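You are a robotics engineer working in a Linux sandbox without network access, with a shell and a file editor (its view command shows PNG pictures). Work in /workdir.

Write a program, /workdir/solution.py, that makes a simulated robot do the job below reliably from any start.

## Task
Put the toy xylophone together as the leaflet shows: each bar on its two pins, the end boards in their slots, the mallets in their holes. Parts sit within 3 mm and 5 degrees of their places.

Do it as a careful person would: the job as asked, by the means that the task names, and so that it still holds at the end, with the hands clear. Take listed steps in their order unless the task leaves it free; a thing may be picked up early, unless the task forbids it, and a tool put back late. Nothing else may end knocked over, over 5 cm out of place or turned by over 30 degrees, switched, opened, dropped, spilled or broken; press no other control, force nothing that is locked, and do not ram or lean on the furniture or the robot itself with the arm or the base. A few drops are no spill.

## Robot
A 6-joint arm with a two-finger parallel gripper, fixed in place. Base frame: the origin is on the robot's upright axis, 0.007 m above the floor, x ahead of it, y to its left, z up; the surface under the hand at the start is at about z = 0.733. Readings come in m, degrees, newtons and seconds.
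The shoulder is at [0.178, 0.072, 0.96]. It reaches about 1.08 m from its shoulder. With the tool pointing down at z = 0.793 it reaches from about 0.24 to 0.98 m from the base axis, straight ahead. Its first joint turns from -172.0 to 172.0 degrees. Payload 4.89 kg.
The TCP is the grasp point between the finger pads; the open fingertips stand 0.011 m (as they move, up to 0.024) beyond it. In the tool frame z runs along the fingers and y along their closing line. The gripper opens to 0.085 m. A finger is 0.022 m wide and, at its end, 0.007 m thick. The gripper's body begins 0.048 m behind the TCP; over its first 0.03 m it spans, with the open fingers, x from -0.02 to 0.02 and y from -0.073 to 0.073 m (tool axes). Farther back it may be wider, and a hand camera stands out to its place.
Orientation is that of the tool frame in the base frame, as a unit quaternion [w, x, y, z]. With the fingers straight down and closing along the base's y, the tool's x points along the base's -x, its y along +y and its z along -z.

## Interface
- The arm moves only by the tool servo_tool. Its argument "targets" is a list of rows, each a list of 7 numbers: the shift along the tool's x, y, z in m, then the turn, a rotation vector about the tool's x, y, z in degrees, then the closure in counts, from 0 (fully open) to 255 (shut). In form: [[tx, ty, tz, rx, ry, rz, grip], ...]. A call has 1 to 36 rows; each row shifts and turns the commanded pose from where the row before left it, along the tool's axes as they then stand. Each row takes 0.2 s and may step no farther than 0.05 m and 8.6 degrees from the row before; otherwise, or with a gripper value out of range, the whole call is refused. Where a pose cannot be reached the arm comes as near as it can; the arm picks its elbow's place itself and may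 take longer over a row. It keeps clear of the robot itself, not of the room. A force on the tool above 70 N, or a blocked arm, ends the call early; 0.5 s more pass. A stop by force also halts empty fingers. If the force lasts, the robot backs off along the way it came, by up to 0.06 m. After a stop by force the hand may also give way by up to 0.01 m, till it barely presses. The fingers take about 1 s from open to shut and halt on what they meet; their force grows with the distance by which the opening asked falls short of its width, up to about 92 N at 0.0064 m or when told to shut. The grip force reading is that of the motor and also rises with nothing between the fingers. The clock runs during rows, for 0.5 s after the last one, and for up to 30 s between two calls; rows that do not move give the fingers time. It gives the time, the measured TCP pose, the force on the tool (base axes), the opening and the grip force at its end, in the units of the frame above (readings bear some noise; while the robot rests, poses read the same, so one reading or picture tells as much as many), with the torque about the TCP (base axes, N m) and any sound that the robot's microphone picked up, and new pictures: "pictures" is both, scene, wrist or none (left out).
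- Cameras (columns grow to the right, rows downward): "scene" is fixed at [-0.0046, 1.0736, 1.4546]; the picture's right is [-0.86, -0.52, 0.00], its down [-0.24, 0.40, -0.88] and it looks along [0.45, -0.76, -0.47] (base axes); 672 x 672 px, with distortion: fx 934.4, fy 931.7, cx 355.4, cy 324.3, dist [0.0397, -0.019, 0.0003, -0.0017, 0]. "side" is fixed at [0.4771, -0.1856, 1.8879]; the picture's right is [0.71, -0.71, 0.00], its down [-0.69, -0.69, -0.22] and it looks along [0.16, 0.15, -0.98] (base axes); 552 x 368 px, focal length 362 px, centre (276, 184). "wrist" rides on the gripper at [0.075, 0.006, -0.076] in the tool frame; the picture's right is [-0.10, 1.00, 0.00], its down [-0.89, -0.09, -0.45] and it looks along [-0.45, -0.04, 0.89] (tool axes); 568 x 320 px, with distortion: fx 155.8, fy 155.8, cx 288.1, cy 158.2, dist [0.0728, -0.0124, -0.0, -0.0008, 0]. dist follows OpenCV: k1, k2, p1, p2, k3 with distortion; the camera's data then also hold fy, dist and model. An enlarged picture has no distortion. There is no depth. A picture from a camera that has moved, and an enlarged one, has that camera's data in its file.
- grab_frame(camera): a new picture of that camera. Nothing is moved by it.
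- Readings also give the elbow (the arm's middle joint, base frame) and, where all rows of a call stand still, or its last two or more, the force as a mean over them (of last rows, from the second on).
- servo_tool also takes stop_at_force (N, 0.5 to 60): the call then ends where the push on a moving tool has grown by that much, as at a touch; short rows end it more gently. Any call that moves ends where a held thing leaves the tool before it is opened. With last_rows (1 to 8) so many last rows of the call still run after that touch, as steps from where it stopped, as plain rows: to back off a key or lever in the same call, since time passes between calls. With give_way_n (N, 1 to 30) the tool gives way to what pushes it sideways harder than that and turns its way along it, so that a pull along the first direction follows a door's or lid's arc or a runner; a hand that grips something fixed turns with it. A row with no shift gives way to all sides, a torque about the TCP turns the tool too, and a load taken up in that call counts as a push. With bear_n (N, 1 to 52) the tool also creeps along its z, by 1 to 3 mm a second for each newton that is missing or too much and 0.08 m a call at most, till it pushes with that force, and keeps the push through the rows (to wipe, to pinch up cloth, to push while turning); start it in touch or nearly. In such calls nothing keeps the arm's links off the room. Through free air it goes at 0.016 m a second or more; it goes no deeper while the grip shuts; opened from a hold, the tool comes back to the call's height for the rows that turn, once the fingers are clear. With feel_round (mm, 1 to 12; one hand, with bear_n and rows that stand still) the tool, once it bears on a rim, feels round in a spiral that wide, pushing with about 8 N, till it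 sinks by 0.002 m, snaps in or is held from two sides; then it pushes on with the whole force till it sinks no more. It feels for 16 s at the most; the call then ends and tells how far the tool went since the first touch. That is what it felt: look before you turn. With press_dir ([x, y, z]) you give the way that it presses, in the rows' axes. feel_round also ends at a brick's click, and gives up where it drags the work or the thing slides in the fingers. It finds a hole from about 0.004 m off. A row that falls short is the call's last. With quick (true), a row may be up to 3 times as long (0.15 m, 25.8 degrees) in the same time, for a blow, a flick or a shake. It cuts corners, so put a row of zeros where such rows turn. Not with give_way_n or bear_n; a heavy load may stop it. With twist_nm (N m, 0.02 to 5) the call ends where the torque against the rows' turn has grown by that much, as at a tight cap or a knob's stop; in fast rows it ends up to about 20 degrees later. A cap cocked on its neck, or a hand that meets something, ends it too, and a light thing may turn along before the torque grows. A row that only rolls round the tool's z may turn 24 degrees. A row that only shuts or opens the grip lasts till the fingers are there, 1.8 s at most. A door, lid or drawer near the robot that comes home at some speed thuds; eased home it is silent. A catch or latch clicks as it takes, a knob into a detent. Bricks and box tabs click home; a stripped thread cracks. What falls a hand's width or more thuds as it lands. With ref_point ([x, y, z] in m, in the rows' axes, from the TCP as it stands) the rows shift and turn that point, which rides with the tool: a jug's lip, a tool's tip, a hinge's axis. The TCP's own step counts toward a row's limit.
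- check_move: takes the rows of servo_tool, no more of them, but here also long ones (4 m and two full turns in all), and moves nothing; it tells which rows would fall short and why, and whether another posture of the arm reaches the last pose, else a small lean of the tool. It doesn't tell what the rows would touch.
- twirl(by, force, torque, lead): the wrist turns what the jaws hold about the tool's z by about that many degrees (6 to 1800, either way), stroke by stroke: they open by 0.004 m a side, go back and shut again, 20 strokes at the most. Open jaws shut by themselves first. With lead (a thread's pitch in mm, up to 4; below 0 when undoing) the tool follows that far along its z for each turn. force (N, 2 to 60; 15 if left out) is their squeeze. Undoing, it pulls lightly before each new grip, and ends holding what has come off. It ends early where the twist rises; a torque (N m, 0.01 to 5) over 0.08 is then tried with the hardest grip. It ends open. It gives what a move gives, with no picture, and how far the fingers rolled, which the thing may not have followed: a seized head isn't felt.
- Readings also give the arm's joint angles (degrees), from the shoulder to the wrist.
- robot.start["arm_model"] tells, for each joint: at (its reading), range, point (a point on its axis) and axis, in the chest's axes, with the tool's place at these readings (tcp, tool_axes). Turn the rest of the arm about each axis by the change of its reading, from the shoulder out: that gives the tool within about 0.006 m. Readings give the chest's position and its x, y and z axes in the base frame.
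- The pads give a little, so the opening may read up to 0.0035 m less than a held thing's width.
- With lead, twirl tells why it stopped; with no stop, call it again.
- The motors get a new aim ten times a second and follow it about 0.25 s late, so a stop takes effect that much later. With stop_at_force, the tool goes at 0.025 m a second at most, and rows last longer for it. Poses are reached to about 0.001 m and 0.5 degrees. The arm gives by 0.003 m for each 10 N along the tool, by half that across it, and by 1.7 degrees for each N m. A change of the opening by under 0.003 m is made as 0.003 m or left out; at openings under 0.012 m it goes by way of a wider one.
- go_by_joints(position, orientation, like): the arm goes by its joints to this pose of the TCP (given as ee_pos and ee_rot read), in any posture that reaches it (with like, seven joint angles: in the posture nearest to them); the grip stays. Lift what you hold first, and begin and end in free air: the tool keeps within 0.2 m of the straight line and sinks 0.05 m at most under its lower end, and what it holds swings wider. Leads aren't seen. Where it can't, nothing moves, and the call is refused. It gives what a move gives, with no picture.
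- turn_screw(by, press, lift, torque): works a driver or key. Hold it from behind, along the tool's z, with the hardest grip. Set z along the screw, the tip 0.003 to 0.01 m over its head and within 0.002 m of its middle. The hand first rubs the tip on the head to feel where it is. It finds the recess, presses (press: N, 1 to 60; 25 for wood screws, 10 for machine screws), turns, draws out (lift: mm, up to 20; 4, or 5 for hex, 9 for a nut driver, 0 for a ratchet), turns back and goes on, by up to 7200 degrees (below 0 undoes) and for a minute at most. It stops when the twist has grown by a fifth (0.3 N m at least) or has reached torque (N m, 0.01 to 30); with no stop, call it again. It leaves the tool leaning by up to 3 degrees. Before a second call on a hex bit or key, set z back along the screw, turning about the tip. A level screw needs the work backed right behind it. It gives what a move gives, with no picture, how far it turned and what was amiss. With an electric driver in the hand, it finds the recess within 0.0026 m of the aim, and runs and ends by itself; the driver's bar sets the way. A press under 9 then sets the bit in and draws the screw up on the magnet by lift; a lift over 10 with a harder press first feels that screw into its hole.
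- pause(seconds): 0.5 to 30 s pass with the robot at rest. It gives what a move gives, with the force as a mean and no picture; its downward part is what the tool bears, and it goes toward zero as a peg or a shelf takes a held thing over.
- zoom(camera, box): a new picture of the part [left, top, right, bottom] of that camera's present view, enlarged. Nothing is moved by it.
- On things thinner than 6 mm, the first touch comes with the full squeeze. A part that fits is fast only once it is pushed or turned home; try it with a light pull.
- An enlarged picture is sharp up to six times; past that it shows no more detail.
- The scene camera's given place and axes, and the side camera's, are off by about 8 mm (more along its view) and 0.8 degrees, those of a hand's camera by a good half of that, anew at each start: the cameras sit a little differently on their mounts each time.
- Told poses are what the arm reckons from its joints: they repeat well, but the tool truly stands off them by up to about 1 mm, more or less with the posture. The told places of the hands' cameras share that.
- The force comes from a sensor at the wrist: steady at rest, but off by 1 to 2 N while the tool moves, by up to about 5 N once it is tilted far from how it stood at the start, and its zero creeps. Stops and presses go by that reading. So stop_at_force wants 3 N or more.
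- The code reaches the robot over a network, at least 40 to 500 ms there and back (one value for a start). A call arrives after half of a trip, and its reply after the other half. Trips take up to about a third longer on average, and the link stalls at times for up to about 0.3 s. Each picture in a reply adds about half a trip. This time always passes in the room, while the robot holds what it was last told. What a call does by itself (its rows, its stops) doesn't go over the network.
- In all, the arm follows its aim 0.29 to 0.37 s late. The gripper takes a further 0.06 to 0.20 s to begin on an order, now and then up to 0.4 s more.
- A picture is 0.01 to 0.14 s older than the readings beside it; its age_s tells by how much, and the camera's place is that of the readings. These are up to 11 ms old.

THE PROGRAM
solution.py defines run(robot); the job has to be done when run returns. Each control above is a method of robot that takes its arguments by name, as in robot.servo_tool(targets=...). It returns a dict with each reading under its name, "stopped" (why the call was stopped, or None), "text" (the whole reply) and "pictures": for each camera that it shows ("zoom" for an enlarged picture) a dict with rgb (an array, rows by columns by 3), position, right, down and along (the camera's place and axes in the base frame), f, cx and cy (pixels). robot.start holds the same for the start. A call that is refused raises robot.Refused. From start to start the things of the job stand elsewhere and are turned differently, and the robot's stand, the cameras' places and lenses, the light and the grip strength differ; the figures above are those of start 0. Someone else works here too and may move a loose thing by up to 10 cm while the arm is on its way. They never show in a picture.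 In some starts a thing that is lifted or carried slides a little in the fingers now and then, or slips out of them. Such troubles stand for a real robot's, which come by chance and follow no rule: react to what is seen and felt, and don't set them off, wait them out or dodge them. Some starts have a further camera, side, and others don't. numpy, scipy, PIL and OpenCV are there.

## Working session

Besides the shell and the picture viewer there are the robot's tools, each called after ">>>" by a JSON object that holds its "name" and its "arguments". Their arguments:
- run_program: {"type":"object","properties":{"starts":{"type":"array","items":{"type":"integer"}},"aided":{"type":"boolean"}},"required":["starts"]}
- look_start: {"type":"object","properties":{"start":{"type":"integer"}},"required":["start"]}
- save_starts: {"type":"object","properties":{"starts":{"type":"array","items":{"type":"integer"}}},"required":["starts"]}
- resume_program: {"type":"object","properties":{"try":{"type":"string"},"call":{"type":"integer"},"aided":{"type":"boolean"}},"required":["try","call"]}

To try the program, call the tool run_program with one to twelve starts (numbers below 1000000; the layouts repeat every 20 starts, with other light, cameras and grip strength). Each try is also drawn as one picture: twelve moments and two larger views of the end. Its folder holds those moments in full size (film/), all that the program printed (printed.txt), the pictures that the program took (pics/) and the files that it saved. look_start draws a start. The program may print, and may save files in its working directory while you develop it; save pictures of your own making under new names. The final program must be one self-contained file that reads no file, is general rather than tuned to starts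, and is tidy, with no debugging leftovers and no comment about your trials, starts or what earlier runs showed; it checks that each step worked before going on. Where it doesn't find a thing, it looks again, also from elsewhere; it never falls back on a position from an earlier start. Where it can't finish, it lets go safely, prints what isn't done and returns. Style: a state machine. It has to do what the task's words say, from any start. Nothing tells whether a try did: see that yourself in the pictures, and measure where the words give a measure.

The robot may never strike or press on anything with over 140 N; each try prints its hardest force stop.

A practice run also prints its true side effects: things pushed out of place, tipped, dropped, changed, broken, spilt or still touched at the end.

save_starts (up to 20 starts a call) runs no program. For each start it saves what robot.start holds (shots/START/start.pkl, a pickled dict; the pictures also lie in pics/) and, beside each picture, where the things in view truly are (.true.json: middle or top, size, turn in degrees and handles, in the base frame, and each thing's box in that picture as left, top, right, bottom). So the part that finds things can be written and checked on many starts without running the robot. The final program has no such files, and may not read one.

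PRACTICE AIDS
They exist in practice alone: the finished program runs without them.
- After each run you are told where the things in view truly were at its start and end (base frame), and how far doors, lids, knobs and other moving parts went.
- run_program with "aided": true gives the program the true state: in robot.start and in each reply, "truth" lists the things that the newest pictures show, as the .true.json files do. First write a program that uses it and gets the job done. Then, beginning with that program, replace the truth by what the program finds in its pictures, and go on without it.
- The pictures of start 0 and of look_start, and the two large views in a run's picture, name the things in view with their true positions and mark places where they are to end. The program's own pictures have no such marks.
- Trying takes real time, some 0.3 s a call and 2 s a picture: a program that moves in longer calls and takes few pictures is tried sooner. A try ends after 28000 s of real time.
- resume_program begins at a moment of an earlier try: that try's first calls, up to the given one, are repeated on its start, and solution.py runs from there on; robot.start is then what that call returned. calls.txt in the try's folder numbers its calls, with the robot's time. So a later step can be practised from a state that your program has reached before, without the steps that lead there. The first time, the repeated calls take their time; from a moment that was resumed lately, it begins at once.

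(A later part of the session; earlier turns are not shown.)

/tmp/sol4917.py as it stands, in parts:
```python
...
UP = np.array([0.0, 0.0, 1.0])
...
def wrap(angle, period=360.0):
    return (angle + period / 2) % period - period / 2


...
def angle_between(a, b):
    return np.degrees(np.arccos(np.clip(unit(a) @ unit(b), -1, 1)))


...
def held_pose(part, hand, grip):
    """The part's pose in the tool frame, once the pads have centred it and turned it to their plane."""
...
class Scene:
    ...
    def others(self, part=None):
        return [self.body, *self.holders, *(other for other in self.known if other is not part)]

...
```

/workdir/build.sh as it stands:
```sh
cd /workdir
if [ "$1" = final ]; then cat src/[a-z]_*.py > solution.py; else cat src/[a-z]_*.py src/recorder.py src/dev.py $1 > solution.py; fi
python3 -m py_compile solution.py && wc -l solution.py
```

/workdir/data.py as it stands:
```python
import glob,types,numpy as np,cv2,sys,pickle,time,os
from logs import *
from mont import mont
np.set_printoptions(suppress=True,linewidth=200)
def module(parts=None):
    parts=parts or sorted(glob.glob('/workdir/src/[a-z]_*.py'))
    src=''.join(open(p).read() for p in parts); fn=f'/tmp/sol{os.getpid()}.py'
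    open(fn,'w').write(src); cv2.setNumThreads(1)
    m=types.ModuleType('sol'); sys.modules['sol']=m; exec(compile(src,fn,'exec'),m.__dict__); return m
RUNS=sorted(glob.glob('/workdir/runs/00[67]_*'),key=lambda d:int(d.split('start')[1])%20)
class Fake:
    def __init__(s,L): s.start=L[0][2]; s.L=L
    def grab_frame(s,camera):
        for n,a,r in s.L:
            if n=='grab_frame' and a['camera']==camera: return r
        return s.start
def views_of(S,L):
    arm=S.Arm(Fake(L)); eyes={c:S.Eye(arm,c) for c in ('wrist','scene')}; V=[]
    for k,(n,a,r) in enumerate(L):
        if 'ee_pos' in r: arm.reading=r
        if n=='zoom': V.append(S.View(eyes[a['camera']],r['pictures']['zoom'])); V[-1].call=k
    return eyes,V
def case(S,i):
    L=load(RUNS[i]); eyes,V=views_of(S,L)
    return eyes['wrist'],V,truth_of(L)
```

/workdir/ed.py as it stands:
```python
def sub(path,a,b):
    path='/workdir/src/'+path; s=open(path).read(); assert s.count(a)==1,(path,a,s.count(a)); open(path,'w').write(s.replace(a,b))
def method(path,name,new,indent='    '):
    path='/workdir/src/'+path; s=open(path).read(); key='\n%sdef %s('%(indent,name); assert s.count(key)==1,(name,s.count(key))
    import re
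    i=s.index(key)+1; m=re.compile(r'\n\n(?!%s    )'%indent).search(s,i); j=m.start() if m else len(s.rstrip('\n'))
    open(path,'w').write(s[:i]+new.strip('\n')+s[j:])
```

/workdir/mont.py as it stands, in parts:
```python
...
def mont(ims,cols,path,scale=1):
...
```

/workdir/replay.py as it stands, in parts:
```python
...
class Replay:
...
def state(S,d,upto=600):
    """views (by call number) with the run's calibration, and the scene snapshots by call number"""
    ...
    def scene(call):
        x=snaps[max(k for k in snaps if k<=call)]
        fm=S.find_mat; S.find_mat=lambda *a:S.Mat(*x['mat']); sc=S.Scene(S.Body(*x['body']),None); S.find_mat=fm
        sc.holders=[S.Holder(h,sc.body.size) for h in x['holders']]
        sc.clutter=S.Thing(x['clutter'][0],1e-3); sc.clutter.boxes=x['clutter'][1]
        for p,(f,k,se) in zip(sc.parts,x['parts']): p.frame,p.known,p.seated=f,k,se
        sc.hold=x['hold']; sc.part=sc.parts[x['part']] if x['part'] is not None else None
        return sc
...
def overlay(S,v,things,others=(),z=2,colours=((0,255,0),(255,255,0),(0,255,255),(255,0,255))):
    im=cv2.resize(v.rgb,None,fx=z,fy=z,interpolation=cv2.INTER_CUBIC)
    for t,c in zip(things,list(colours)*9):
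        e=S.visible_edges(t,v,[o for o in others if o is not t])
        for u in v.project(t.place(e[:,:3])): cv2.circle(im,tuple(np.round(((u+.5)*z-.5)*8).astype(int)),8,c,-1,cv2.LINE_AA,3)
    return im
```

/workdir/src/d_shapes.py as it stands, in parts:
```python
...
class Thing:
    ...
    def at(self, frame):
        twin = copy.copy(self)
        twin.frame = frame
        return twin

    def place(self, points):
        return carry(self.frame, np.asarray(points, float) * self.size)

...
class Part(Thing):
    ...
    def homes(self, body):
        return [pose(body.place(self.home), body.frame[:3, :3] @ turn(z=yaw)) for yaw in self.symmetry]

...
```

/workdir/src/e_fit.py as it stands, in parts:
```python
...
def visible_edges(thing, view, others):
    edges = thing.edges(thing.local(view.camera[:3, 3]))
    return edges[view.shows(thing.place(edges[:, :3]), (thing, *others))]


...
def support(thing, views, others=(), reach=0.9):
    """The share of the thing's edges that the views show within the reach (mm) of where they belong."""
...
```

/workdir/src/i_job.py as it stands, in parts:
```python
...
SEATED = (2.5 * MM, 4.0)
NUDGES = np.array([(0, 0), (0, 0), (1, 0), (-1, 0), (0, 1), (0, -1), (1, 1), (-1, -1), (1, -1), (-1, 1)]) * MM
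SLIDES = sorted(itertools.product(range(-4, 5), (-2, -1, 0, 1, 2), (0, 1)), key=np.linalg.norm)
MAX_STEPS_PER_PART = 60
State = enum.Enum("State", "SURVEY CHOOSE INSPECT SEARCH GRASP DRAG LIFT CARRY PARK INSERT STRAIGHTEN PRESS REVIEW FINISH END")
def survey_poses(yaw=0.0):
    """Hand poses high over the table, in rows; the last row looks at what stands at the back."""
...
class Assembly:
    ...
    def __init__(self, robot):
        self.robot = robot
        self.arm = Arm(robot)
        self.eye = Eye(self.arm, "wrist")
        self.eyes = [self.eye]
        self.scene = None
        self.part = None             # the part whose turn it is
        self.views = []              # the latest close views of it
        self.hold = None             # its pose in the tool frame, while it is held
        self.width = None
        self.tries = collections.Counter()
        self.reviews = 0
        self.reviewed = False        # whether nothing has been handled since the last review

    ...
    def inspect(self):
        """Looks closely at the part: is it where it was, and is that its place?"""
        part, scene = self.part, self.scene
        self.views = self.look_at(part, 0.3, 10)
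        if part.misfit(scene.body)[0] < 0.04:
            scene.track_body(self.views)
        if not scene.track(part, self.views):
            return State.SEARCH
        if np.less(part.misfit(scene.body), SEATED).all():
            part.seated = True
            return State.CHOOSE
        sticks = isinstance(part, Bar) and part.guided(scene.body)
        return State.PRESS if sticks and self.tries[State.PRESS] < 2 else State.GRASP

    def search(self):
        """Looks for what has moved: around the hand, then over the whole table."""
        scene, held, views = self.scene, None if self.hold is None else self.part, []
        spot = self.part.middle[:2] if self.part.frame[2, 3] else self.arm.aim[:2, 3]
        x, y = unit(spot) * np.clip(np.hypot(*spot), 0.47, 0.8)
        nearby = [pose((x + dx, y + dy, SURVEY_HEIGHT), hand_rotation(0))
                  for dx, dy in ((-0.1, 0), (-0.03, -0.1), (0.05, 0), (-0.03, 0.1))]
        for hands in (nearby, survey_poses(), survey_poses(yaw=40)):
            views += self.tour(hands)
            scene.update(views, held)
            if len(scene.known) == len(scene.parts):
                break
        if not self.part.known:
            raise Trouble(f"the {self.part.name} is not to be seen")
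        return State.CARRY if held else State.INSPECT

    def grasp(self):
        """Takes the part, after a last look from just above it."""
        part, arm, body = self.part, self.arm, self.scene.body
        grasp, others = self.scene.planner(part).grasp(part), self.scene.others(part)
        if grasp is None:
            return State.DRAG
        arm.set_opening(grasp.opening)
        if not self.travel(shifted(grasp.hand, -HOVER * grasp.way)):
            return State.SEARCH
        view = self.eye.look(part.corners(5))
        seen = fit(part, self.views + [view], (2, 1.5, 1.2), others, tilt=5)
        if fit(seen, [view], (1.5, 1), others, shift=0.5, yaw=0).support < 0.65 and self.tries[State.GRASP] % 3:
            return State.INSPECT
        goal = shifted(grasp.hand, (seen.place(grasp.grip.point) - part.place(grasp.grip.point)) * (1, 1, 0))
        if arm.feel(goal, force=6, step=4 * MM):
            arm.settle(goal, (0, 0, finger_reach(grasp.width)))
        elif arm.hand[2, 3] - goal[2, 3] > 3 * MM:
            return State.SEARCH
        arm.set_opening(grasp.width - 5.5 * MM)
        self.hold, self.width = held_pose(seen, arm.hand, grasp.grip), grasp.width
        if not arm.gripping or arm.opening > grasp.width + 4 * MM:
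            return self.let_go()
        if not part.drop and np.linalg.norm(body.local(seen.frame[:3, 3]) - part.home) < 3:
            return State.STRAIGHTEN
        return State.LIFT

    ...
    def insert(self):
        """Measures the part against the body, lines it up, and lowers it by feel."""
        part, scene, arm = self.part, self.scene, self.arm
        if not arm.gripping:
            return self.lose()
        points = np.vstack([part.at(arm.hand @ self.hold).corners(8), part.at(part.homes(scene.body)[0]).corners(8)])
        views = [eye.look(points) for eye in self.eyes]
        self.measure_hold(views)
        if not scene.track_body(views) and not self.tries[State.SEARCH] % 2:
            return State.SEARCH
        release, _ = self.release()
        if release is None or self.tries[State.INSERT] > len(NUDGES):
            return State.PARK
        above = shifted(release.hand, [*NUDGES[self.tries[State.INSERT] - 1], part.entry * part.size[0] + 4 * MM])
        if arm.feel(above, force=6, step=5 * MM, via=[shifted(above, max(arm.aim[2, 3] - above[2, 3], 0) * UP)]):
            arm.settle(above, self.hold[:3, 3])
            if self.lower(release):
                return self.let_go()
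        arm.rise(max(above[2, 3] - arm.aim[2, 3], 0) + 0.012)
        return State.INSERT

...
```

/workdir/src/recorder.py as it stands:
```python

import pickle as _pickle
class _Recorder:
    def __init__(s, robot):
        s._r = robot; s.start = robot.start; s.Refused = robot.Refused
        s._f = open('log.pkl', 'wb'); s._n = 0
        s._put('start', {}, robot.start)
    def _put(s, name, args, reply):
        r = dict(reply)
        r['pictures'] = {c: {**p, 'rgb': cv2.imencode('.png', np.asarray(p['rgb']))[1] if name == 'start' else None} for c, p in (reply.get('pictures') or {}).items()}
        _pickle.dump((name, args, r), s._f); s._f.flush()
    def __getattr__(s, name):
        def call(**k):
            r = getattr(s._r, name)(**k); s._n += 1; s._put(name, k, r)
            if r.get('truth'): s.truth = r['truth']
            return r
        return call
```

```bash
cd /workdir && cat > /tmp/e.py <<'E'
from ed import *
sub('i_job.py','(-2, -1, 0, 1, 2), (0, 1)), key','range(-2, 3), range(5)), key')
sub('i_job.py','''        self.width = None
''','''        self.width = None
        self.searched = False        # whether the table has been searched since it was grasped
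''')
sub('i_job.py','''        for hands in (nearby, survey_poses(), survey_poses(yaw=40)):
''','''        tours = nearby, survey_poses(), survey_poses(yaw=40)
        for hands in tours[(self.tries[State.SEARCH] - 1) % len(tours):]:
''')
sub('i_job.py','''        if not self.part.known:
            raise''','''        self.searched = True
        if not self.part.known:
            raise''')
sub('i_job.py','self.hold, self.width = held_pose(seen, arm.hand, grasp.grip), grasp.width','self.hold, self.width, self.searched = held_pose(seen, arm.hand, grasp.grip), grasp.width, False')
sub('i_job.py','not self.tries[State.SEARCH] % 2:','not self.searched:')
sub('i_job.py','''        if np.less(part.misfit(scene.body), SEATED).all():
''','''        if np.less(part.misfit(scene.body, whole=self.tries[State.STRAIGHTEN] < 5), SEATED).all():
''')
method('d_shapes.py','misfit','''
    def misfit(self, body, whole=True):
        """How far it is from its place, at its foot and top or only at its middle, and by what angle."""
        home = self.at(self.homes(body)[0])
        ends = np.outer([self.boxes[..., 2].min(), self.boxes[..., 2].max()], UP)
        offsets = self.place(ends) - home.place(ends) if whole else [self.middle - home.middle]
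        angles = [wrap(angle_between(self.frame[:3, i], home.frame[:3, i]), 180) for i in self.long_axes]
        return np.linalg.norm(offsets, axis=1).max(), np.abs(angles).max()
''')
E
PYTHONPATH=. python3 /tmp/e.py; bash build.sh
```

```text
1565 solution.py
```

>>> {"name": "run_program", "arguments": {"starts": [9,18,19,100,101,107,109,110,112,113,116,118], "aided": true}}

```text
start 9: the program ran to its end; ended at 1079 s after 469 calls; force stops 0; side effects: none; picture: runs/014_start9/film.png
truly, at the start (base frame, m): xylophone body middle [0.759, 0.005, 0.8], turned -72.0 degrees; red xylophone bar middle [1.03, 0.005, 0.749], turned -177.0 degrees; orange xylophone bar middle [1.016, 0.227, 0.749], turned 179.0 degrees; yellow xylophone bar middle [0.736, 0.209, 0.76], turned -86.0 degrees; green xylophone bar middle [0.873, -0.411, 0.759], turned 10.0 degrees; teal xylophone bar middle [0.638, 0.336, 0.76], turned -158.0 degrees; blue xylophone bar middle [0.733, -0.225, 0.76], turned 128.0 degrees; purple xylophone bar middle [0.725, -0.327, 0.76], turned -19.0 degrees; pink xylophone bar middle [0.905, 0.111, 0.76], turned 16.0 degrees; gold end board middle [0.855, 0.294, 0.812], turned 102.0 degrees; toy mallet middle [0.87, 0.22, 0.83], turned -151.0 degrees; gold end board middle [0.91, -0.303, 0.812], turned -79.0 degrees; toy mallet middle [0.896, -0.229, 0.83], turned -180.0 degrees
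truly, at the end (base frame, m): xylophone body middle [0.759, 0.005, 0.8], turned -72.0 degrees; red xylophone bar middle [0.726, 0.114, 0.829], turned -72.0 degrees; orange xylophone bar middle [0.735, 0.082, 0.829], turned 108.0 degrees; yellow xylophone bar middle [0.744, 0.051, 0.829], turned -72.0 degrees; green xylophone bar middle [0.754, 0.021, 0.829], turned 108.0 degrees; teal xylophone bar middle [0.765, -0.01, 0.829], turned 107.0 degrees; blue xylophone bar middle [0.774, -0.041, 0.829], turned 108.0 degrees; purple xylophone bar middle [0.784, -0.071, 0.829], turned 108.0 degrees; pink xylophone bar middle [0.794, -0.104, 0.829], turned -72.0 degrees; gold end board middle [0.712, 0.152, 0.86], turned 107.0 degrees; toy mallet middle [0.861, -0.083, 0.831], turned -177.0 degrees; gold end board middle [0.807, -0.142, 0.86], turned -73.0 degrees; toy mallet middle [0.725, -0.124, 0.831], turned 160.0 degrees; grey felt board middle [0.787, -0.006, 0.748], turned -85.0 degrees; holding block middle [0.861, 0.262, 0.767], turned -78.0 degrees
The teal bar is not in the fingers.
The xylophone is complete.

start 18: the program ran to its end; ended at 1268 s after 562 calls; force stops 0; side effects: xy mallet1 is still touched; picture: runs/014_start18/film.png
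truly, at the start (base frame, m): xylophone body middle [0.656, 0.11, 0.796], turned -85.0 degrees; red xylophone bar middle [0.654, -0.148, 0.756], turned -82.0 degrees; orange xylophone bar middle [0.601, 0.448, 0.756], turned 113.0 degrees; yellow xylophone bar middle [0.652, 0.322, 0.756], turned -102.0 degrees; green xylophone bar middle [0.606, -0.297, 0.756], turned -128.0 degrees; teal xylophone bar middle [0.641, 0.551, 0.746], turned 90.0 degrees; blue xylophone bar middle [0.544, -0.048, 0.746], turned -169.0 degrees; purple xylophone bar middle [0.573, 0.375, 0.756], turned 111.0 degrees; pink xylophone bar middle [0.732, -0.289, 0.755], turned -150.0 degrees; gold end board middle [0.723, 0.42, 0.808], turned 116.0 degrees; toy mallet middle [0.756, 0.352, 0.827], turned -120.0 degrees; gold end board middle [0.811, -0.161, 0.808], turned -76.0 degrees; toy mallet middle [0.793, -0.087, 0.827], turned 76.0 degrees
truly, at the end (base frame, m): xylophone body middle [0.656, 0.11, 0.796], turned -85.0 degrees; red xylophone bar middle [0.646, 0.223, 0.825], turned -85.0 degrees; orange xylophone bar middle [0.649, 0.191, 0.825], turned 96.0 degrees; yellow xylophone bar middle [0.651, 0.158, 0.825], turned -84.0 degrees; green xylophone bar middle [0.654, 0.126, 0.825], turned -84.0 degrees; teal xylophone bar middle [0.658, 0.094, 0.825], turned 96.0 degrees; blue xylophone bar middle [0.661, 0.061, 0.825], turned -86.0 degrees; purple xylophone bar middle [0.664, 0.029, 0.825], turned 96.0 degrees; pink xylophone bar middle [0.667, -0.003, 0.825], turned -84.0 degrees; gold end board middle [0.641, 0.264, 0.857], turned 95.0 degrees; toy mallet middle [0.736, 0.011, 0.865], turned 177.0 degrees; gold end board middle [0.671, -0.044, 0.857], turned -85.0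 degrees; toy mallet middle [0.793, -0.087, 0.827], turned 76.0 degrees; grey felt board middle [0.69, 0.113, 0.745], turned -85.0 degrees; holding block middle [0.803, -0.129, 0.763], turned 104.0 degrees; holding block middle [0.737, 0.391, 0.763], turned -64.0 degrees
Trouble: there is no way to lay the mallet down.
Not in place: mallet, mallet
Trouble: there is no way to lay the mallet down.

start 19: the program ran to its end; ended at 873 s after 408 calls; force stops 0; side effects: none; picture: runs/014_start19/film.png
truly, at the start (base frame, m): xylophone body middle [0.656, 0.008, 0.795], turned -94.0 degrees; red xylophone bar middle [0.866, -0.089, 0.751], turned -69.0 degrees; orange xylophone bar middle [0.662, 0.225, 0.756], turned 71.0 degrees; yellow xylophone bar middle [0.606, 0.288, 0.756], turned 71.0 degrees; green xylophone bar middle [0.396, -0.321, 0.745], turned 10.0 degrees; teal xylophone bar middle [0.631, 0.391, 0.756], turned 171.0 degrees; blue xylophone bar middle [0.611, -0.196, 0.756], turned 97.0 degrees; purple xylophone bar middle [0.843, 0.125, 0.753], turned -144.0 degrees; pink xylophone bar middle [0.625, -0.282, 0.756], turned -18.0 degrees; gold end board middle [0.791, 0.211, 0.807], turned -92.0 degrees; toy mallet middle [0.794, 0.285, 0.825], turned 32.0 degrees; gold end board middle [0.734, -0.278, 0.807], turned -87.0 degrees; toy mallet middle [0.729, -0.204, 0.825], turned 2.0 degrees; holding block middle [0.792, 0.243, 0.763], turned 88.0 degrees; grey felt board middle [0.689, 0.006, 0.744], turned -94.0 degrees
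truly, at the end (base frame, m): xylophone body middle [0.656, 0.008, 0.795], turned -94.0 degrees; red xylophone bar middle [0.663, 0.119, 0.824], turned -93.0 degrees; orange xylophone bar middle [0.661, 0.088, 0.824], turned 86.0 degrees; yellow xylophone bar middle [0.659, 0.056, 0.824], turned 87.0 degrees; green xylophone bar middle [0.657, 0.024, 0.824], turned 85.0 degrees; teal xylophone bar middle [0.655, -0.008, 0.824], turned 86.0 degrees; blue xylophone bar middle [0.653, -0.039, 0.824], turned 87.0 degrees; purple xylophone bar middle [0.651, -0.07, 0.824], turned 86.0 degrees; pink xylophone bar middle [0.649, -0.103, 0.824], turned 86.0 degrees; gold end board middle [0.666, 0.16, 0.855], turned -94.0 degrees; toy mallet middle [0.719, -0.107, 0.826], turned -10.0 degrees; gold end board middle [0.646, -0.142, 0.855], turned -94.0 degrees; toy mallet middle [0.578, -0.098, 0.826], turned 7.0 degrees; grey felt board middle [0.689, 0.006, 0.744], turned -94.0 degrees; holding block middle [0.792, 0.243, 0.763], turned 88.0 degrees
The xylophone is complete.

start 100: the program ran to its end; ended at 841 s after 381 calls; force stops 0; side effects: none; picture: runs/014_start100/film.png
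truly, at the start (base frame, m): xylophone body middle [0.596, 0.096, 0.789], turned -78.0 degrees; red xylophone bar middle [0.521, -0.204, 0.75], turned -42.0 degrees; orange xylophone bar middle [0.55, 0.431, 0.75], turned 6.0 degrees; yellow xylophone bar middle [0.675, -0.285, 0.75], turned 137.0 degrees; green xylophone bar middle [0.718, 0.22, 0.75], turned -27.0 degrees; teal xylophone bar middle [0.546, 0.323, 0.75], turned 90.0 degrees; blue xylophone bar middle [0.574, -0.098, 0.75], turned 72.0 degrees; purple xylophone bar middle [0.839, 0.254, 0.739], turned 103.0 degrees; pink xylophone bar middle [0.453, -0.351, 0.739], turned 67.0 degrees; gold end board middle [0.671, 0.419, 0.8], turned 81.0 degrees; toy mallet middle [0.659, 0.347, 0.818], turned 148.0 degrees; gold end board middle [0.71, -0.167, 0.8], turned -81.0 degrees; toy mallet middle [0.699, -0.095, 0.818], turned -156.0 degrees; grey felt board middle [0.62, 0.107, 0.738], turned -85.0 degrees; holding block middle [0.705, -0.136, 0.757], turned 99.0 degrees
truly, at the end (base frame, m): xylophone body middle [0.596, 0.096, 0.789], turned -78.0 degrees; red xylophone bar middle [0.573, 0.203, 0.817], turned -78.0 degrees; orange xylophone bar middle [0.579, 0.172, 0.817], turned -78.0 degrees; yellow xylophone bar middle [0.587, 0.143, 0.817], turned 103.0 degrees; green xylophone bar middle [0.593, 0.112, 0.817], turned -77.0 degrees; teal xylophone bar middle [0.6, 0.08, 0.817], turned 102.0 degrees; blue xylophone bar middle [0.606, 0.05, 0.817], turned 102.0 degrees; purple xylophone bar middle [0.613, 0.02, 0.817], turned 102.0 degrees; pink xylophone bar middle [0.619, -0.011, 0.817], turned 102.0 degrees; gold end board middle [0.565, 0.243, 0.847], turned 102.0 degrees; toy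 mallet middle [0.687, 0.003, 0.819], turned 108.0 degrees; gold end board middle [0.628, -0.05, 0.847], turned -78.0 degrees; toy mallet middle [0.552, -0.026, 0.819], turned -164.0 degrees; grey felt board middle [0.62, 0.107, 0.738], turned -85.0 degrees; holding block middle [0.666, 0.388, 0.757], turned -99.0 degrees
The xylophone is complete.

start 101: the program ran to its end; ended at 843 s after 399 calls; force stops 0; side effects: none; picture: runs/014_start101/film.png
truly, at the start (base frame, m): xylophone body middle [0.632, 0.098, 0.797], turned -88.0 degrees; red xylophone bar middle [0.599, 0.324, 0.758], turned -105.0 degrees; orange xylophone bar middle [0.624, -0.168, 0.758], turned -106.0 degrees; yellow xylophone bar middle [0.792, 0.202, 0.758], turned -178.0 degrees; green xylophone bar middle [0.623, -0.354, 0.748], turned 102.0 degrees; teal xylophone bar middle [0.62, 0.492, 0.758], turned 100.0 degrees; blue xylophone bar middle [0.485, -0.088, 0.748], turned 179.0 degrees; purple xylophone bar middle [0.759, 0.509, 0.758], turned 69.0 degrees; pink xylophone bar middle [0.762, -0.277, 0.758], turned 93.0 degrees; gold end board middle [0.753, 0.344, 0.808], turned -80.0 degrees; toy mallet middle [0.741, 0.415, 0.826], turned -18.0 degrees; gold end board middle [0.776, -0.202, 0.808], turned -95.0 degrees; toy mallet middle [0.781, -0.129, 0.826], turned -25.0 degrees; grey felt board middle [0.672, 0.108, 0.747], turned -87.0 degrees; holding block middle [0.748, 0.374, 0.765], turned 100.0 degrees
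truly, at the end (base frame, m): xylophone body middle [0.632, 0.098, 0.797], turned -88.0 degrees; red xylophone bar middle [0.629, 0.207, 0.825], turned -88.0 degrees; orange xylophone bar middle [0.631, 0.176, 0.825], turned -89.0 degrees; yellow xylophone bar middle [0.631, 0.145, 0.825], turned 92.0 degrees; green xylophone bar middle [0.632, 0.114, 0.825], turned 91.0 degrees; teal xylophone bar middle [0.633, 0.082, 0.825], turned 92.0 degrees; blue xylophone bar middle [0.634, 0.05, 0.825], turned -88.0 degrees; purple xylophone bar middle [0.634, 0.021, 0.825], turned 92.0 degrees; pink xylophone bar middle [0.635, -0.012, 0.825], turned 92.0 degrees; gold end board middle [0.628, 0.246, 0.855], turned -88.0 degrees; toy mallet middle [0.567, -0.013, 0.827], turned -55.0 degrees; gold end board middle [0.636, -0.051, 0.855], turned -88.0 degrees; toy mallet middle [0.704, -0.009, 0.827], turned -34.0 degrees; grey felt board middle [0.672, 0.108, 0.747], turned -87.0 degrees; holding block middle [0.748, 0.374, 0.765], turned 100.0 degrees
The xylophone is complete.

start 107: the program ran to its end; ended at 941 s after 421 calls; force stops 0; side effects: none; picture: runs/014_start107/film.png
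truly, at the start (base frame, m): xylophone body middle [0.765, -0.021, 0.802], turned -87.0 degrees; red xylophone bar middle [0.971, -0.151, 0.762], turned -59.0 degrees; orange xylophone bar middle [0.989, 0.075, 0.756], turned -175.0 degrees; yellow xylophone bar middle [0.633, 0.141, 0.765], turned -87.0 degrees; green xylophone bar middle [0.837, -0.424, 0.766], turned 111.0 degrees; teal xylophone bar middle [0.696, 0.354, 0.766], turned -29.0 degrees; blue xylophone bar middle [0.688, -0.264, 0.766], turned 115.0 degrees; purple xylophone bar middle [0.658, 0.235, 0.766], turned 175.0 degrees; pink xylophone bar middle [0.726, -0.399, 0.766], turned 126.0 degrees; gold end board middle [0.844, 0.246, 0.812], turned -90.0 degrees; toy mallet middle [0.844, 0.313, 0.828], turned -26.0 degrees; gold end board middle [0.877, -0.33, 0.812], turned -90.0 degrees; toy mallet middle [0.877, -0.263, 0.828], turned -55.0 degrees
truly, at the end (base frame, m): xylophone body middle [0.764, -0.021, 0.802], turned -86.0 degrees; red xylophone bar middle [0.758, 0.079, 0.827], turned -86.0 degrees; orange xylophone bar middle [0.76, 0.052, 0.827], turned -86.0 degrees; yellow xylophone bar middle [0.762, 0.023, 0.827], turned -87.0 degrees; green xylophone bar middle [0.764, -0.007, 0.827], turned 93.0 degrees; teal xylophone bar middle [0.765, -0.035, 0.827], turned -87.0 degrees; blue xylophone bar middle [0.767, -0.065, 0.827], turned 94.0 degrees; purple xylophone bar middle [0.768, -0.092, 0.827], turned 94.0 degrees; pink xylophone bar middle [0.77, -0.121, 0.827], turned 95.0 degrees; gold end board middle [0.756, 0.116, 0.855], turned -86.0 degrees; toy mallet middle [0.833, -0.117, 0.829], turned -79.0 degrees; gold end board middle [0.772, -0.157, 0.855], turned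 -87.0 degrees; toy mallet middle [0.707, -0.125, 0.829], turned -59.0 degrees; grey felt board middle [0.786, -0.028, 0.755], turned -86.0 degrees; holding block middle [0.844, 0.275, 0.773], turned 90.0 degrees
The xylophone is complete.

start 109: the program ran to its end; ended at 1079 s after 464 calls; force stops 0; side effects: none; picture: runs/014_start109/film.png
truly, at the start (base frame, m): xylophone body middle [0.759, 0.005, 0.8], turned -72.0 degrees; red xylophone bar middle [1.03, 0.005, 0.749], turned -177.0 degrees; orange xylophone bar middle [1.016, 0.227, 0.749], turned 179.0 degrees; yellow xylophone bar middle [0.736, 0.209, 0.76], turned -86.0 degrees; green xylophone bar middle [0.873, -0.411, 0.759], turned 10.0 degrees; teal xylophone bar middle [0.638, 0.336, 0.76], turned -158.0 degrees; blue xylophone bar middle [0.733, -0.225, 0.76], turned 128.0 degrees; purple xylophone bar middle [0.725, -0.327, 0.76], turned -19.0 degrees; pink xylophone bar middle [0.905, 0.111, 0.76], turned 16.0 degrees; gold end board middle [0.855, 0.294, 0.812], turned 102.0 degrees; toy mallet middle [0.87, 0.22, 0.83], turned -151.0 degrees; gold end board middle [0.91, -0.303, 0.812], turned -79.0 degrees; toy mallet middle [0.896, -0.229, 0.83], turned -180.0 degrees
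truly, at the end (base frame, m): xylophone body middle [0.76, 0.005, 0.8], turned -73.0 degrees; red xylophone bar middle [0.726, 0.114, 0.829], turned -72.0 degrees; orange xylophone bar middle [0.736, 0.082, 0.829], turned 108.0 degrees; yellow xylophone bar middle [0.746, 0.051, 0.829], turned -72.0 degrees; green xylophone bar middle [0.754, 0.02, 0.829], turned 108.0 degrees; teal xylophone bar middle [0.764, -0.011, 0.829], turned 108.0 degrees; blue xylophone bar middle [0.774, -0.042, 0.829], turned 108.0 degrees; purple xylophone bar middle [0.784, -0.072, 0.829], turned 108.0 degrees; pink xylophone bar middle [0.794, -0.103, 0.829], turned -73.0 degrees; gold end board middle [0.713, 0.153, 0.86], turned 108.0 degrees; toy mallet middle [0.862, -0.081, 0.831], turned 177.0 degrees; gold end board middle [0.806, -0.143, 0.86], turned -73.0 degrees; toy mallet middle [0.725, -0.124, 0.831], turned 162.0 degrees; grey felt board middle [0.787, -0.006, 0.748], turned -85.0 degrees; holding block middle [0.861, 0.262, 0.767], turned -78.0 degrees
The green bar is not in the fingers.
The xylophone is complete.

start 110: the program ran to its end; ended at 1077 s after 457 calls; force stops 0; side effects: none; picture: runs/014_start110/film.png
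truly, at the start (base frame, m): xylophone body middle [0.749, -0.012, 0.805], turned -100.0 degrees; red xylophone bar middle [0.925, -0.099, 0.763], turned 4.0 degrees; orange xylophone bar middle [0.689, 0.325, 0.767], turned 15.0 degrees; yellow xylophone bar middle [0.735, 0.214, 0.767], turned 100.0 degrees; green xylophone bar middle [0.702, -0.397, 0.767], turned 97.0 degrees; teal xylophone bar middle [0.904, 0.393, 0.767], turned 30.0 degrees; blue xylophone bar middle [0.609, -0.225, 0.765], turned 115.0 degrees; purple xylophone bar middle [0.948, 0.079, 0.763], turned -23.0 degrees; pink xylophone bar middle [0.707, -0.323, 0.767], turned 134.0 degrees; gold end board middle [0.912, 0.285, 0.816], turned 65.0 degrees; toy mallet middle [0.883, 0.22, 0.834], turned -93.0 degrees; gold end board middle [0.836, -0.332, 0.816], turned -89.0 degrees; toy mallet middle [0.835, -0.26, 0.834], turned -165.0 degrees
truly, at the end (base frame, m): xylophone body middle [0.749, -0.012, 0.805], turned -100.0 degrees; red xylophone bar middle [0.768, 0.094, 0.833], turned 80.0 degrees; orange xylophone bar middle [0.762, 0.063, 0.833], turned -100.0 degrees; yellow xylophone bar middle [0.757, 0.033, 0.833], turned 80.0 degrees; green xylophone bar middle [0.752, 0.002, 0.833], turned 80.0 degrees; teal xylophone bar middle [0.746, -0.028, 0.833], turned 79.0 degrees; blue xylophone bar middle [0.741, -0.057, 0.833], turned 80.0 degrees; purple xylophone bar middle [0.735, -0.088, 0.833], turned -101.0 degrees; pink xylophone bar middle [0.73, -0.118, 0.833], turned 81.0 degrees; gold end board middle [0.774, 0.132, 0.862], turned 80.0 degrees; toy mallet middle [0.663, -0.106, 0.835], turned -138.0 degrees; gold end board middle [0.723, -0.156, 0.862], turned -100.0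 degrees; toy mallet middle [0.796, -0.13, 0.835], turned -172.0 degrees; grey felt board middle [0.784, -0.006, 0.755], turned -97.0 degrees; holding block middle [0.9, 0.257, 0.774], turned -115.0 degrees
The xylophone is complete.

start 112: the program ran to its end; ended at 1248 s after 526 calls; force stops 0; side effects: none; picture: runs/014_start112/film.png
truly, at the start (base frame, m): xylophone body middle [0.601, 0.039, 0.785], turned -86.0 degrees; red xylophone bar middle [0.469, -0.277, 0.75], turned 108.0 degrees; orange xylophone bar middle [0.586, 0.344, 0.75], turned -112.0 degrees; yellow xylophone bar middle [0.576, 0.22, 0.75], turned 87.0 degrees; green xylophone bar middle [0.576, -0.417, 0.739], turned -104.0 degrees; teal xylophone bar middle [0.642, 0.396, 0.75], turned -99.0 degrees; blue xylophone bar middle [0.582, -0.31, 0.75], turned 170.0 degrees; purple xylophone bar middle [0.55, -0.192, 0.75], turned -42.0 degrees; pink xylophone bar middle [0.61, 0.282, 0.75], turned 80.0 degrees; gold end board middle [0.705, 0.321, 0.795], turned 121.0 degrees; toy mallet middle [0.74, 0.264, 0.811], turned 90.0 degrees; gold end board middle [0.699, -0.224, 0.795], turned 38.0 degrees; toy mallet middle [0.646, -0.265, 0.811], turned -178.0 degrees; grey felt board middle [0.628, 0.024, 0.739], turned -94.0 degrees; holding block middle [0.676, -0.242, 0.756], turned -142.0 degrees
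truly, at the end (base frame, m): xylophone body middle [0.601, 0.039, 0.785], turned -86.0 degrees; red xylophone bar middle [0.593, 0.139, 0.81], turned 94.0 degrees; orange xylophone bar middle [0.595, 0.111, 0.81], turned -86.0 degrees; yellow xylophone bar middle [0.597, 0.083, 0.81], turned 94.0 degrees; green xylophone bar middle [0.599, 0.054, 0.81], turned -86.0 degrees; teal xylophone bar middle [0.601, 0.026, 0.81], turned -87.0 degrees; blue xylophone bar middle [0.604, -0.003, 0.81], turned -86.0 degrees; purple xylophone bar middle [0.606, -0.032, 0.81], turned -84.0 degrees; pink xylophone bar middle [0.608, -0.06, 0.81], turned 94.0 degrees; gold end board middle [0.59, 0.175, 0.838], turned 94.0 degrees; toy mallet middle [0.67, -0.056, 0.812], turned 61.0 degrees; gold end board middle [0.61, -0.096, 0.838], turned 94.0 degrees; toy mallet middle [0.545, -0.064, 0.812], turned 175.0 degrees; grey felt board middle [0.628, 0.024, 0.739], turned -94.0 degrees; holding block middle [0.72, 0.297, 0.756], turned -59.0 degrees
The xylophone is complete.

start 113: the program ran to its end; ended at 840 s after 410 calls; force stops 0; side effects: none; picture: runs/014_start113/film.png
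truly, at the start (base frame, m): xylophone body middle [0.721, -0.047, 0.797], turned -89.0 degrees; red xylophone bar middle [0.7, 0.163, 0.758], turned 84.0 degrees; orange xylophone bar middle [0.671, 0.379, 0.754], turned 76.0 degrees; yellow xylophone bar middle [0.858, -0.19, 0.758], turned -45.0 degrees; green xylophone bar middle [0.684, -0.495, 0.747], turned 97.0 degrees; teal xylophone bar middle [0.673, 0.273, 0.758], turned 106.0 degrees; blue xylophone bar middle [0.59, -0.277, 0.758], turned 108.0 degrees; purple xylophone bar middle [0.693, 0.215, 0.758], turned 80.0 degrees; pink xylophone bar middle [0.656, -0.385, 0.758], turned -125.0 degrees; gold end board middle [0.847, 0.179, 0.809], turned -95.0 degrees; toy mallet middle [0.854, 0.253, 0.827], turned -129.0 degrees; gold end board middle [0.798, -0.381, 0.809], turned -95.0 degrees; toy mallet middle [0.805, -0.307, 0.827], turned -146.0 degrees; grey felt board middle [0.744, -0.05, 0.746], turned -95.0 degrees; holding block middle [0.85, 0.211, 0.765], turned 85.0 degrees
truly, at the end (base frame, m): xylophone body middle [0.721, -0.047, 0.797], turned -89.0 degrees; red xylophone bar middle [0.719, 0.065, 0.826], turned 91.0 degrees; orange xylophone bar middle [0.72, 0.032, 0.826], turned 91.0 degrees; yellow xylophone bar middle [0.72, 0.0, 0.826], turned -89.0 degrees; green xylophone bar middle [0.721, -0.031, 0.826], turned 92.0 degrees; teal xylophone bar middle [0.721, -0.063, 0.826], turned 90.0 degrees; blue xylophone bar middle [0.722, -0.095, 0.826], turned 91.0 degrees; purple xylophone bar middle [0.723, -0.126, 0.826], turned 91.0 degrees; pink xylophone bar middle [0.723, -0.159, 0.826], turned -88.0 degrees; gold end board middle [0.717, 0.105, 0.857], turned -89.0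 degrees; toy mallet middle [0.793, -0.157, 0.828], turned -167.0 degrees; gold end board middle [0.723, -0.199, 0.857], turned -89.0 degrees; toy mallet middle [0.653, -0.159, 0.828], turned -148.0 degrees; grey felt board middle [0.744, -0.05, 0.746], turned -95.0 degrees; holding block middle [0.85, 0.211, 0.765], turned 85.0 degrees
The xylophone is complete.

start 116: the program ran to its end; ended at 852 s after 390 calls; force stops 0; side effects: none; picture: runs/014_start116/film.png
truly, at the start (base frame, m): xylophone body middle [0.759, -0.091, 0.798], turned -98.0 degrees; red xylophone bar middle [0.661, 0.094, 0.763], turned 100.0 degrees; orange xylophone bar middle [0.725, 0.251, 0.763], turned 71.0 degrees; yellow xylophone bar middle [0.71, -0.363, 0.763], turned 77.0 degrees; green xylophone bar middle [0.74, -0.307, 0.763], turned -78.0 degrees; teal xylophone bar middle [0.754, 0.32, 0.762], turned -51.0 degrees; blue xylophone bar middle [0.822, -0.494, 0.763], turned -117.0 degrees; purple xylophone bar middle [0.725, 0.18, 0.763], turned 105.0 degrees; pink xylophone bar middle [0.899, -0.223, 0.763], turned -99.0 degrees; gold end board middle [0.857, 0.151, 0.809], turned -84.0 degrees; toy mallet middle [0.85, 0.217, 0.825], turned 145.0 degrees; gold end board middle [0.849, -0.421, 0.809], turned -95.0 degrees; toy mallet middle [0.855, -0.355, 0.825], turned -18.0 degrees; grey felt board middle [0.781, -0.095, 0.752], turned -91.0 degrees; holding block middle [0.854, 0.179, 0.769], turned 96.0 degrees
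truly, at the end (base frame, m): xylophone body middle [0.759, -0.091, 0.798], turned -98.0 degrees; red xylophone bar middle [0.772, 0.009, 0.824], turned 82.0 degrees; orange xylophone bar middle [0.769, -0.02, 0.824], turned 82.0 degrees; yellow xylophone bar middle [0.764, -0.048, 0.824], turned 81.0 degrees; green xylophone bar middle [0.761, -0.076, 0.824], turned -98.0 degrees; teal xylophone bar middle [0.756, -0.104, 0.824], turned -98.0 degrees; blue xylophone bar middle [0.753, -0.133, 0.824], turned -99.0 degrees; purple xylophone bar middle [0.749, -0.162, 0.824], turned 82.0 degrees; pink xylophone bar middle [0.745, -0.19, 0.824], turned -97.0 degrees; gold end board middle [0.777, 0.045, 0.852], turned -98.0 degrees; toy mallet middle [0.682, -0.181, 0.826], turned 109.0 degrees; gold end board middle [0.739, -0.226, 0.852], turned -98.0 degrees; toy mallet middle [0.807, -0.198, 0.826], turned -23.0 degrees; grey felt board middle [0.781, -0.095, 0.752], turned -91.0 degrees; holding block middle [0.854, 0.179, 0.769], turned 96.0 degrees
The xylophone is complete.

start 118: the program ran to its end; ended at 850 s after 412 calls; force stops 0; side effects: none; picture: runs/014_start118/film.png
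truly, at the start (base frame, m): xylophone body middle [0.656, 0.11, 0.796], turned -85.0 degrees; red xylophone bar middle [0.654, -0.148, 0.756], turned -82.0 degrees; orange xylophone bar middle [0.601, 0.447, 0.756], turned 113.0 degrees; yellow xylophone bar middle [0.652, 0.322, 0.756], turned -102.0 degrees; green xylophone bar middle [0.605, -0.297, 0.756], turned -128.0 degrees; teal xylophone bar middle [0.641, 0.55, 0.746], turned 90.0 degrees; blue xylophone bar middle [0.545, -0.05, 0.746], turned -169.0 degrees; purple xylophone bar middle [0.573, 0.374, 0.756], turned 111.0 degrees; pink xylophone bar middle [0.731, -0.289, 0.755], turned -150.0 degrees; gold end board middle [0.723, 0.419, 0.808], turned 116.0 degrees; toy mallet middle [0.756, 0.351, 0.827], turned -120.0 degrees; gold end board middle [0.811, -0.161, 0.808], turned -76.0 degrees; toy mallet middle [0.793, -0.088, 0.827], turned 76.0 degrees; grey felt board middle [0.69, 0.113, 0.745], turned -85.0 degrees
truly, at the end (base frame, m): xylophone body middle [0.656, 0.11, 0.796], turned -85.0 degrees; red xylophone bar middle [0.646, 0.223, 0.825], turned -84.0 degrees; orange xylophone bar middle [0.649, 0.19, 0.825], turned 95.0 degrees; yellow xylophone bar middle [0.651, 0.158, 0.825], turned -84.0 degrees; green xylophone bar middle [0.655, 0.125, 0.825], turned -84.0 degrees; teal xylophone bar middle [0.658, 0.094, 0.825], turned 96.0 degrees; blue xylophone bar middle [0.66, 0.061, 0.825], turned -85.0 degrees; purple xylophone bar middle [0.664, 0.028, 0.825], turned 95.0 degrees; pink xylophone bar middle [0.667, -0.003, 0.825], turned -83.0 degrees; gold end board middle [0.642, 0.264, 0.857], turned 96.0 degrees; toy mallet middle [0.738, 0.004, 0.828], turned -159.0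 degrees; gold end board middle [0.672, -0.044, 0.857], turned -85.0 degrees; toy mallet middle [0.596, -0.01, 0.828], turned 66.0 degrees; grey felt board middle [0.69, 0.113, 0.745], turned -85.0 degrees; holding block middle [0.737, 0.39, 0.763], turned -64.0 degrees
The xylophone is complete.
```

```bash
cd /workdir; python3 an.py '014_*' 330 | cut -c1-450
```

```text
014_start9  468 t=1077 real=1498
   red bar call 61 INSP,GRA,LIF,CAR,INSE,INSE,INSE,INSE,INSE,INSE,INSE,INSP | hold [ 1.  0. -2.] 0deg [0.85, 0.64]; touch5@21; hold [-0.  0.  0.] 0deg [0.91, 0.57]; touch5@22; hold [ 0.  0. -0.] 0deg [0.91, 0.6]; touch5@21; hold [-0.  0.  0.] 0deg [0.91, 0.56]; hold [ 0.  0. -0.] 0deg [0.91, 0.61]; touch5@7; hold [-0.  0.  0.] 1deg [0.93, 0.59]; touch5@23; hold [-0. -0.  0.] 1deg [0.93, 0.6]
   orange bar call 135  | hold [ 0. -1.  1.] 1deg [0.79, 0.6]
   teal bar call 222 INSP,GRA,LIF,CAR,SEA,INSP,GRA,LIF,CAR,INSE,INSP | SEND False stopped in row 5: the held thing left the tool; the commanded pose is now the; bodyT 1.1 s0.81; find teal bar 0.97 [639.8 334.6 758.8] tilt 5
   blue bar call 271  | hold [ 1. -1. -1.] 1deg [0.92, 0.74]
   mallet call 436  | hold [-0.  2. -2.] 0deg [0.91, 0.88]
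014_start18  562 t=1267 real=1529
   pink bar call 253  | bodyT 1.1 s0.98; bodyT 1.2 s0.96
   end board call 279  | hold [ 1.  0. -7.] 1deg [1.0, 0.99]
   mallet call 333 INSP,GRA,LIF,CAR,INSE,INSP,GRA,LIF,CAR,INSE,INSP,GRA,STR,INSP,GRA,LIF,CAR,INSE,INSP,GRA,STR,INSP,GRA,LIF,CAR,I | bodyT 3.4 s0.64; track mallet  s0.95 m3.2/0.1; bodyT 3.5 s0.87; bodyT 3.4 s0.63; track mallet  s0.91 m3.2/0.1; bodyT 2.0 s0.73; track mallet  s0.91 m5.6/0.0; bodyT 2.7 s0.58; track mallet  s0.93 m3.3/0.1; bodyT 1.3 s0.61; track mallet  s0.95 m4.5/2.4; bodyT 2.3 s0.59; bodyT 1.1 s0.61; track mallet  s0.92 m3.2/0.1; bo
014_start19  407 t=870 real=1160
   orange bar call 91  | hold [ 0. -0. -4.] 4deg [0.97, 1.0]
   mallet call 370  | hold [-2. -4. -1.] 2deg [0.98, 0.99]
014_start100  380 t=838 real=1129
   purple bar call 217  | hold [ 0.  0. -6.] 0deg [0.99, 1.0]
   end board call 272  | hold [ -0.   0. -12.] 0deg [0.97, 0.99]
014_start101  398 t=841 real=1102
014_start107  420 t=938 real=1209
   yellow bar call 115  | hold [ 0.  0. -7.] 0deg [0.99, 1.0]
   mallet call 372 INSP,GRA,LIF,CAR,INSE,INSP,GRA,STR,INSP | track mallet  s0.96 m4.3/1.8
014_start109  463 t=1077 real=1411
   red bar call 61 INSP,GRA,LIF,CAR,INSE,INSE,INSE,INSP | hold [-0. -0. -1.] 1deg [0.84, 0.65]; touch5@8; hold [-0.  0. -0.] 1deg [0.94, 0.68]; touch5@22; hold [ 0. -0.  0.] 2deg [0.97, 0.72]
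   orange bar call 109 INSP,GRA,LIF,CAR,INSE,INSE,INSE,INSP | hold [-2.  0.  2.] 0deg [0.82, 0.61]; touch5@14; hold [0. 0. 1.] 2deg [0.76, 0.65]; touch5@9; hold [ 2. -0.  3.] 5deg [0.97, 0.95]
   green bar call 184 INSP,GRA,LIF,CAR,INSE,SEA,INSP,GRA,LIF,CAR,INSE,INSP | SEND False stopped in row 4: the held thing left the tool; the commanded pose is now the; find green bar 1.00 [ 875.2 -411.2  758.6] tilt 10
   purple bar call 296  | hold [ 0.  0. -5.] 0deg [0.98, 1.0]
   end board call 352  | hold [ 0. -0. -1.] 1deg [0.62, 0.99]
   mallet call 403  | hold [-1. -4. -3.] 2deg [0.92, 0.86]
014_start110  456 t=1074 real=1345
   red bar call 61  | hold [ 1. -0.  1.] 1deg [0.94, 0.68]
   blue bar call 200 INSP,GRA,INSP,SEA,INSP,GRA,LIF,CAR,INSE,INSP | track blue F s0.06 m224.1/36.8; find blue bar 0.99 [ 553.7 -211.9  756.3] tilt 1
   mallet call 362 INSP,GRA,LIF,CAR,INSE,INSP,GRA,STR,INSP,GRA,STR,INSP | track mallet  s0.92 m11.1/5.3; track mallet  s0.90 m3.3/1.5
014_start112  525 t=1245 real=1645
   mallet call 336 INSP,GRA,LIF,CAR,INSE,INSP,SEA,INSP,SEA,INSP | track mallet F s0.98 m0.2/0.0; find mallet 0.68 [533.8 -27.5 761.5] tilt 95; track mallet F s0.60 m203.5/84.9; find mallet None; find mallet 0.90 [669.9 -56.7 811.3] tilt 1; track mallet  s0.98 m2.2/0.7
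   mallet call 476 INSP,GRA,LIF,CAR,INSE,INSP,GRA,STR,INSP | track mallet  s0.98 m11.2/5.7
014_start113  409 t=838 real=1131
014_start116  389 t=849 real=1122
   green bar call 143  | hold [ 0. -0. -3.] 2deg [1.0, 0.97]
   blue bar call 193  | hold [-1. -0. -4.] 6deg [0.98, 1.0]
   pink bar call 243  | hold [-0. -0. -5.] 0deg [1.0, 1.0]
   mallet call 384 REV |   review ['0.94', '0.97', '0.88', '0.69', '0.80', '0.86', '0.95', '0.92', '0.89', '0.97', '0.78', '0.91']
014_start118  411 t=848 real=1126
   blue bar call 202  | touch6@1
   purple bar call 228  | hold [ 0. -0. -4.] 0deg [1.0, 1.0]
   mallet call 382  | bodyT 1.0 s0.78
```

```bash
cd /workdir; awk '/call 333 /{f=1} f{print}' runs/014_start18/dev.txt | grep -v "release\|settle\|grasp c\|LIFT\|CARRY" | cut -c1-120 | head -44; tail -22 runs/014_start18/dev.txt | cut -c1-120
```

```text
== CHOOSE end board call 333 t=816 real=1068
== INSPECT mallet call 333 t=816 real=1068
  track mallet True [ 1.1 -0.5 -0.5] [-0.2 -0.4  9.8] sup 0.97 misfit 348.6 0.2 tilt 0.2
== GRASP mallet call 337 t=826 real=1076
== INSERT mallet call 347 t=853 real=1099
  hold [-0.8 -0.7 -0.6] [-0.3  0.5 -0. ] ['0.98', '0.93'] open 28.1/28.1
  body True [-0.2 -0.   0. ] [ 0.  0. -0.] sup 0.90
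  TOUCH 5 [-0.2  0.5  3.7] [-0.7, 0.1, 0.4] stopped in row 16: the force on the tool changed by as much 
== INSPECT mallet call 355 t=871 real=1116
  body True [-3.4 -0.2  0. ] [ 0.  0. -0.] sup 0.64
  track mallet True [-0.4  0.4 -0.1] [ 0.1 -0.   3.4] sup 0.95 misfit 3.2 0.1 tilt 0.1
== GRASP mallet call 360 t=878 real=1123
== INSERT mallet call 369 t=902 real=1145
  hold [-0.  -0.2 -0.1] [-0.   0.2 -0. ] ['0.99', '0.91'] open 28.1/28.1
  body True [3.5 0.3 0. ] [0.  0.  0.1] sup 0.87
  TOUCH 5 [ 0.4 -0.1  5. ] [-0.5, -0.6, 0.2] stopped in row 17: the force on the tool changed by as much 
== INSPECT mallet call 376 t=919 real=1161
  body True [-3.4 -0.2  0. ] [ 0.  0. -0.] sup 0.63
  track mallet True [-0.2  0.4  0.2] [ 0.1  0.  -4.7] sup 0.91 misfit 3.2 0.1 tilt 0.1
== GRASP mallet call 381 t=926 real=1170
== STRAIGHTEN mallet call 389 t=943 real=1182
  TOUCH 5 [-0.1  0.4  5.3] [-0.9, -0.4, 0.8] stopped in row 5: the force on the tool changed by as much a
== INSPECT mallet call 394 t=953 real=1196
  body True [-2.   0.1  0. ] [0. 0. 0.] sup 0.73
  track mallet True [-0.1 -3.6 -0. ] [-0.   0.  -2.1] sup 0.91 misfit 5.6 0.0 tilt 0.0
== GRASP mallet call 399 t=960 real=1204
== INSERT mallet call 411 t=990 real=1226
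  hold [ 0.4 -0.2 -0.6] [-0.1  0.2 -0. ] ['0.99', '0.88'] open 27.7/28.1
  body True [2.7 0.2 0. ] [0. 0. 0.] sup 0.58
  TOUCH 5 [ 0.4 -0.3  3.6] [0.0, -2.0, 1.0] stopped in row 16: the force on the tool changed by as much 
== INSPECT mallet call 417 t=1004 real=1243
  body True [-0.7 -0.3  0. ] [ 0.   0.  -0.1] sup 0.60
  track mallet True [ 0.9 -2.3 -0.1] [ 0.   0.1 -8. ] sup 0.93 misfit 3.3 0.1 tilt 0.1
== GRASP mallet call 422 t=1012 real=1253
== STRAIGHTEN mallet call 428 t=1026 real=1263
  TOUCH 5 [ 0.3 -0.1  4.7] [-0.4, -2.1, 0.6] stopped in row 6: the force on the tool changed by as much a
== INSPECT mallet call 435 t=1039 real=1282
  body True [-1.3  0.2  0. ] [ 0.   0.  -0.1] sup 0.61
  track mallet True [ 2.4 -2.3  0. ] [-2.  -1.3 -0.1] sup 0.95 misfit 4.5 2.4 tilt 2.4
== GRASP mallet call 440 t=1046 real=1289
== INSERT mallet call 453 t=1077 real=1312
  hold [ 0.9 -0.4 -0.8] [-0.4 -0.  -0. ] ['0.99', '0.85'] open 27.7/28.1
  body True [2.3 0.2 0. ] [0.  0.  0.2] sup 0.59
  TOUCH 5 [-0.2  0.2  4.1] [-0.9, -1.8, 1.1] stopped in row 17: the force on the tool changed by as much 
  body True [0.9 0.5 0. ] [ 0.  0. -0.] sup 0.71
  release short 0.0 ang [-9.4 -6.2  0.7]
  settle [0.2 0.3 0.2]
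  TOUCH 5 [ 0.1 -0.  24.1] [-0.7, -1.2, 1.2] stopped in row 7: the force on the tool changed by as much a
== INSERT mallet call 550 t=1252 real=1506
  hold [-0.5 -0.4 -0.2] [-0.1  0.2 -0. ] ['1.00', '0.88'] open 27.7/28.1
  body True [-0.5 -0.3  0. ] [ 0.  0. -0.] sup 0.72
  release short 0.0 ang [-9.4 -6.   0.7]
  settle [-0.2 -0.1  0.3]
  TOUCH 5 [-0.5  0.2 23.7] [-1.6, -1.2, 0.7] stopped in row 7: the force on the tool changed by as much a
== INSERT mallet call 555 t=1260 real=1516
  hold [-0.2 -0.4 -0.2] [-0.1  0.  -0. ] ['1.00', '0.87'] open 27.7/28.1
  body True [-0.1 -0.1  0. ] [0. 0. 0.] sup 0.71
  release short 0.0 ang [-9.3 -5.9  0.8]
  settle [-0.3  0.2  0.1]
  TOUCH 5 [-0.2  0.1 23.9] [0.4, -0.8, 0.4] stopped in row 7: the force on the tool changed by as much a
== INSERT mallet call 560 t=1267 real=1526
  hold [0.1 0.2 0.1] [-0.   0.2 -0. ] ['1.00', '0.89'] open 27.7/28.1
  body True [0.3 0.2 0. ] [ 0.  0. -0.] sup 0.72
  release short 0.0 ang [-9.3 -5.8  0.7]
== PARK mallet call 562 t=1267 real=1528
== FINISH mallet call 562 t=1267 real=1529
```

```bash
cd /workdir && cat > t30.py <<'E'
from replay import *
S=module()
L,V,sc=state(S,'014_start18'); a,b=sc(355),sc(360); vs=[V[c] for c in V if 355<c<=360]; ims=[]
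for s in (a,b):
    for v in vs:
        print(v.call,v.eye.name,len(S.visible_edges(s.body,v,s.known)),'%.2f'%S.support(s.body,[v],s.known))
        ims.append(overlay(S,v,[s.body],s.others(),z=1.2 if v.eye.name=='wrist' else .75))
mont(ims,3,'v/a.png')
E
python3 t30.py
```

```text
357 wrist 23 0.57
359 wrist 41 0.71
360 scene 31 0.67
357 wrist 24 0.69
359 wrist 38 0.68
360 scene 32 0.57
```

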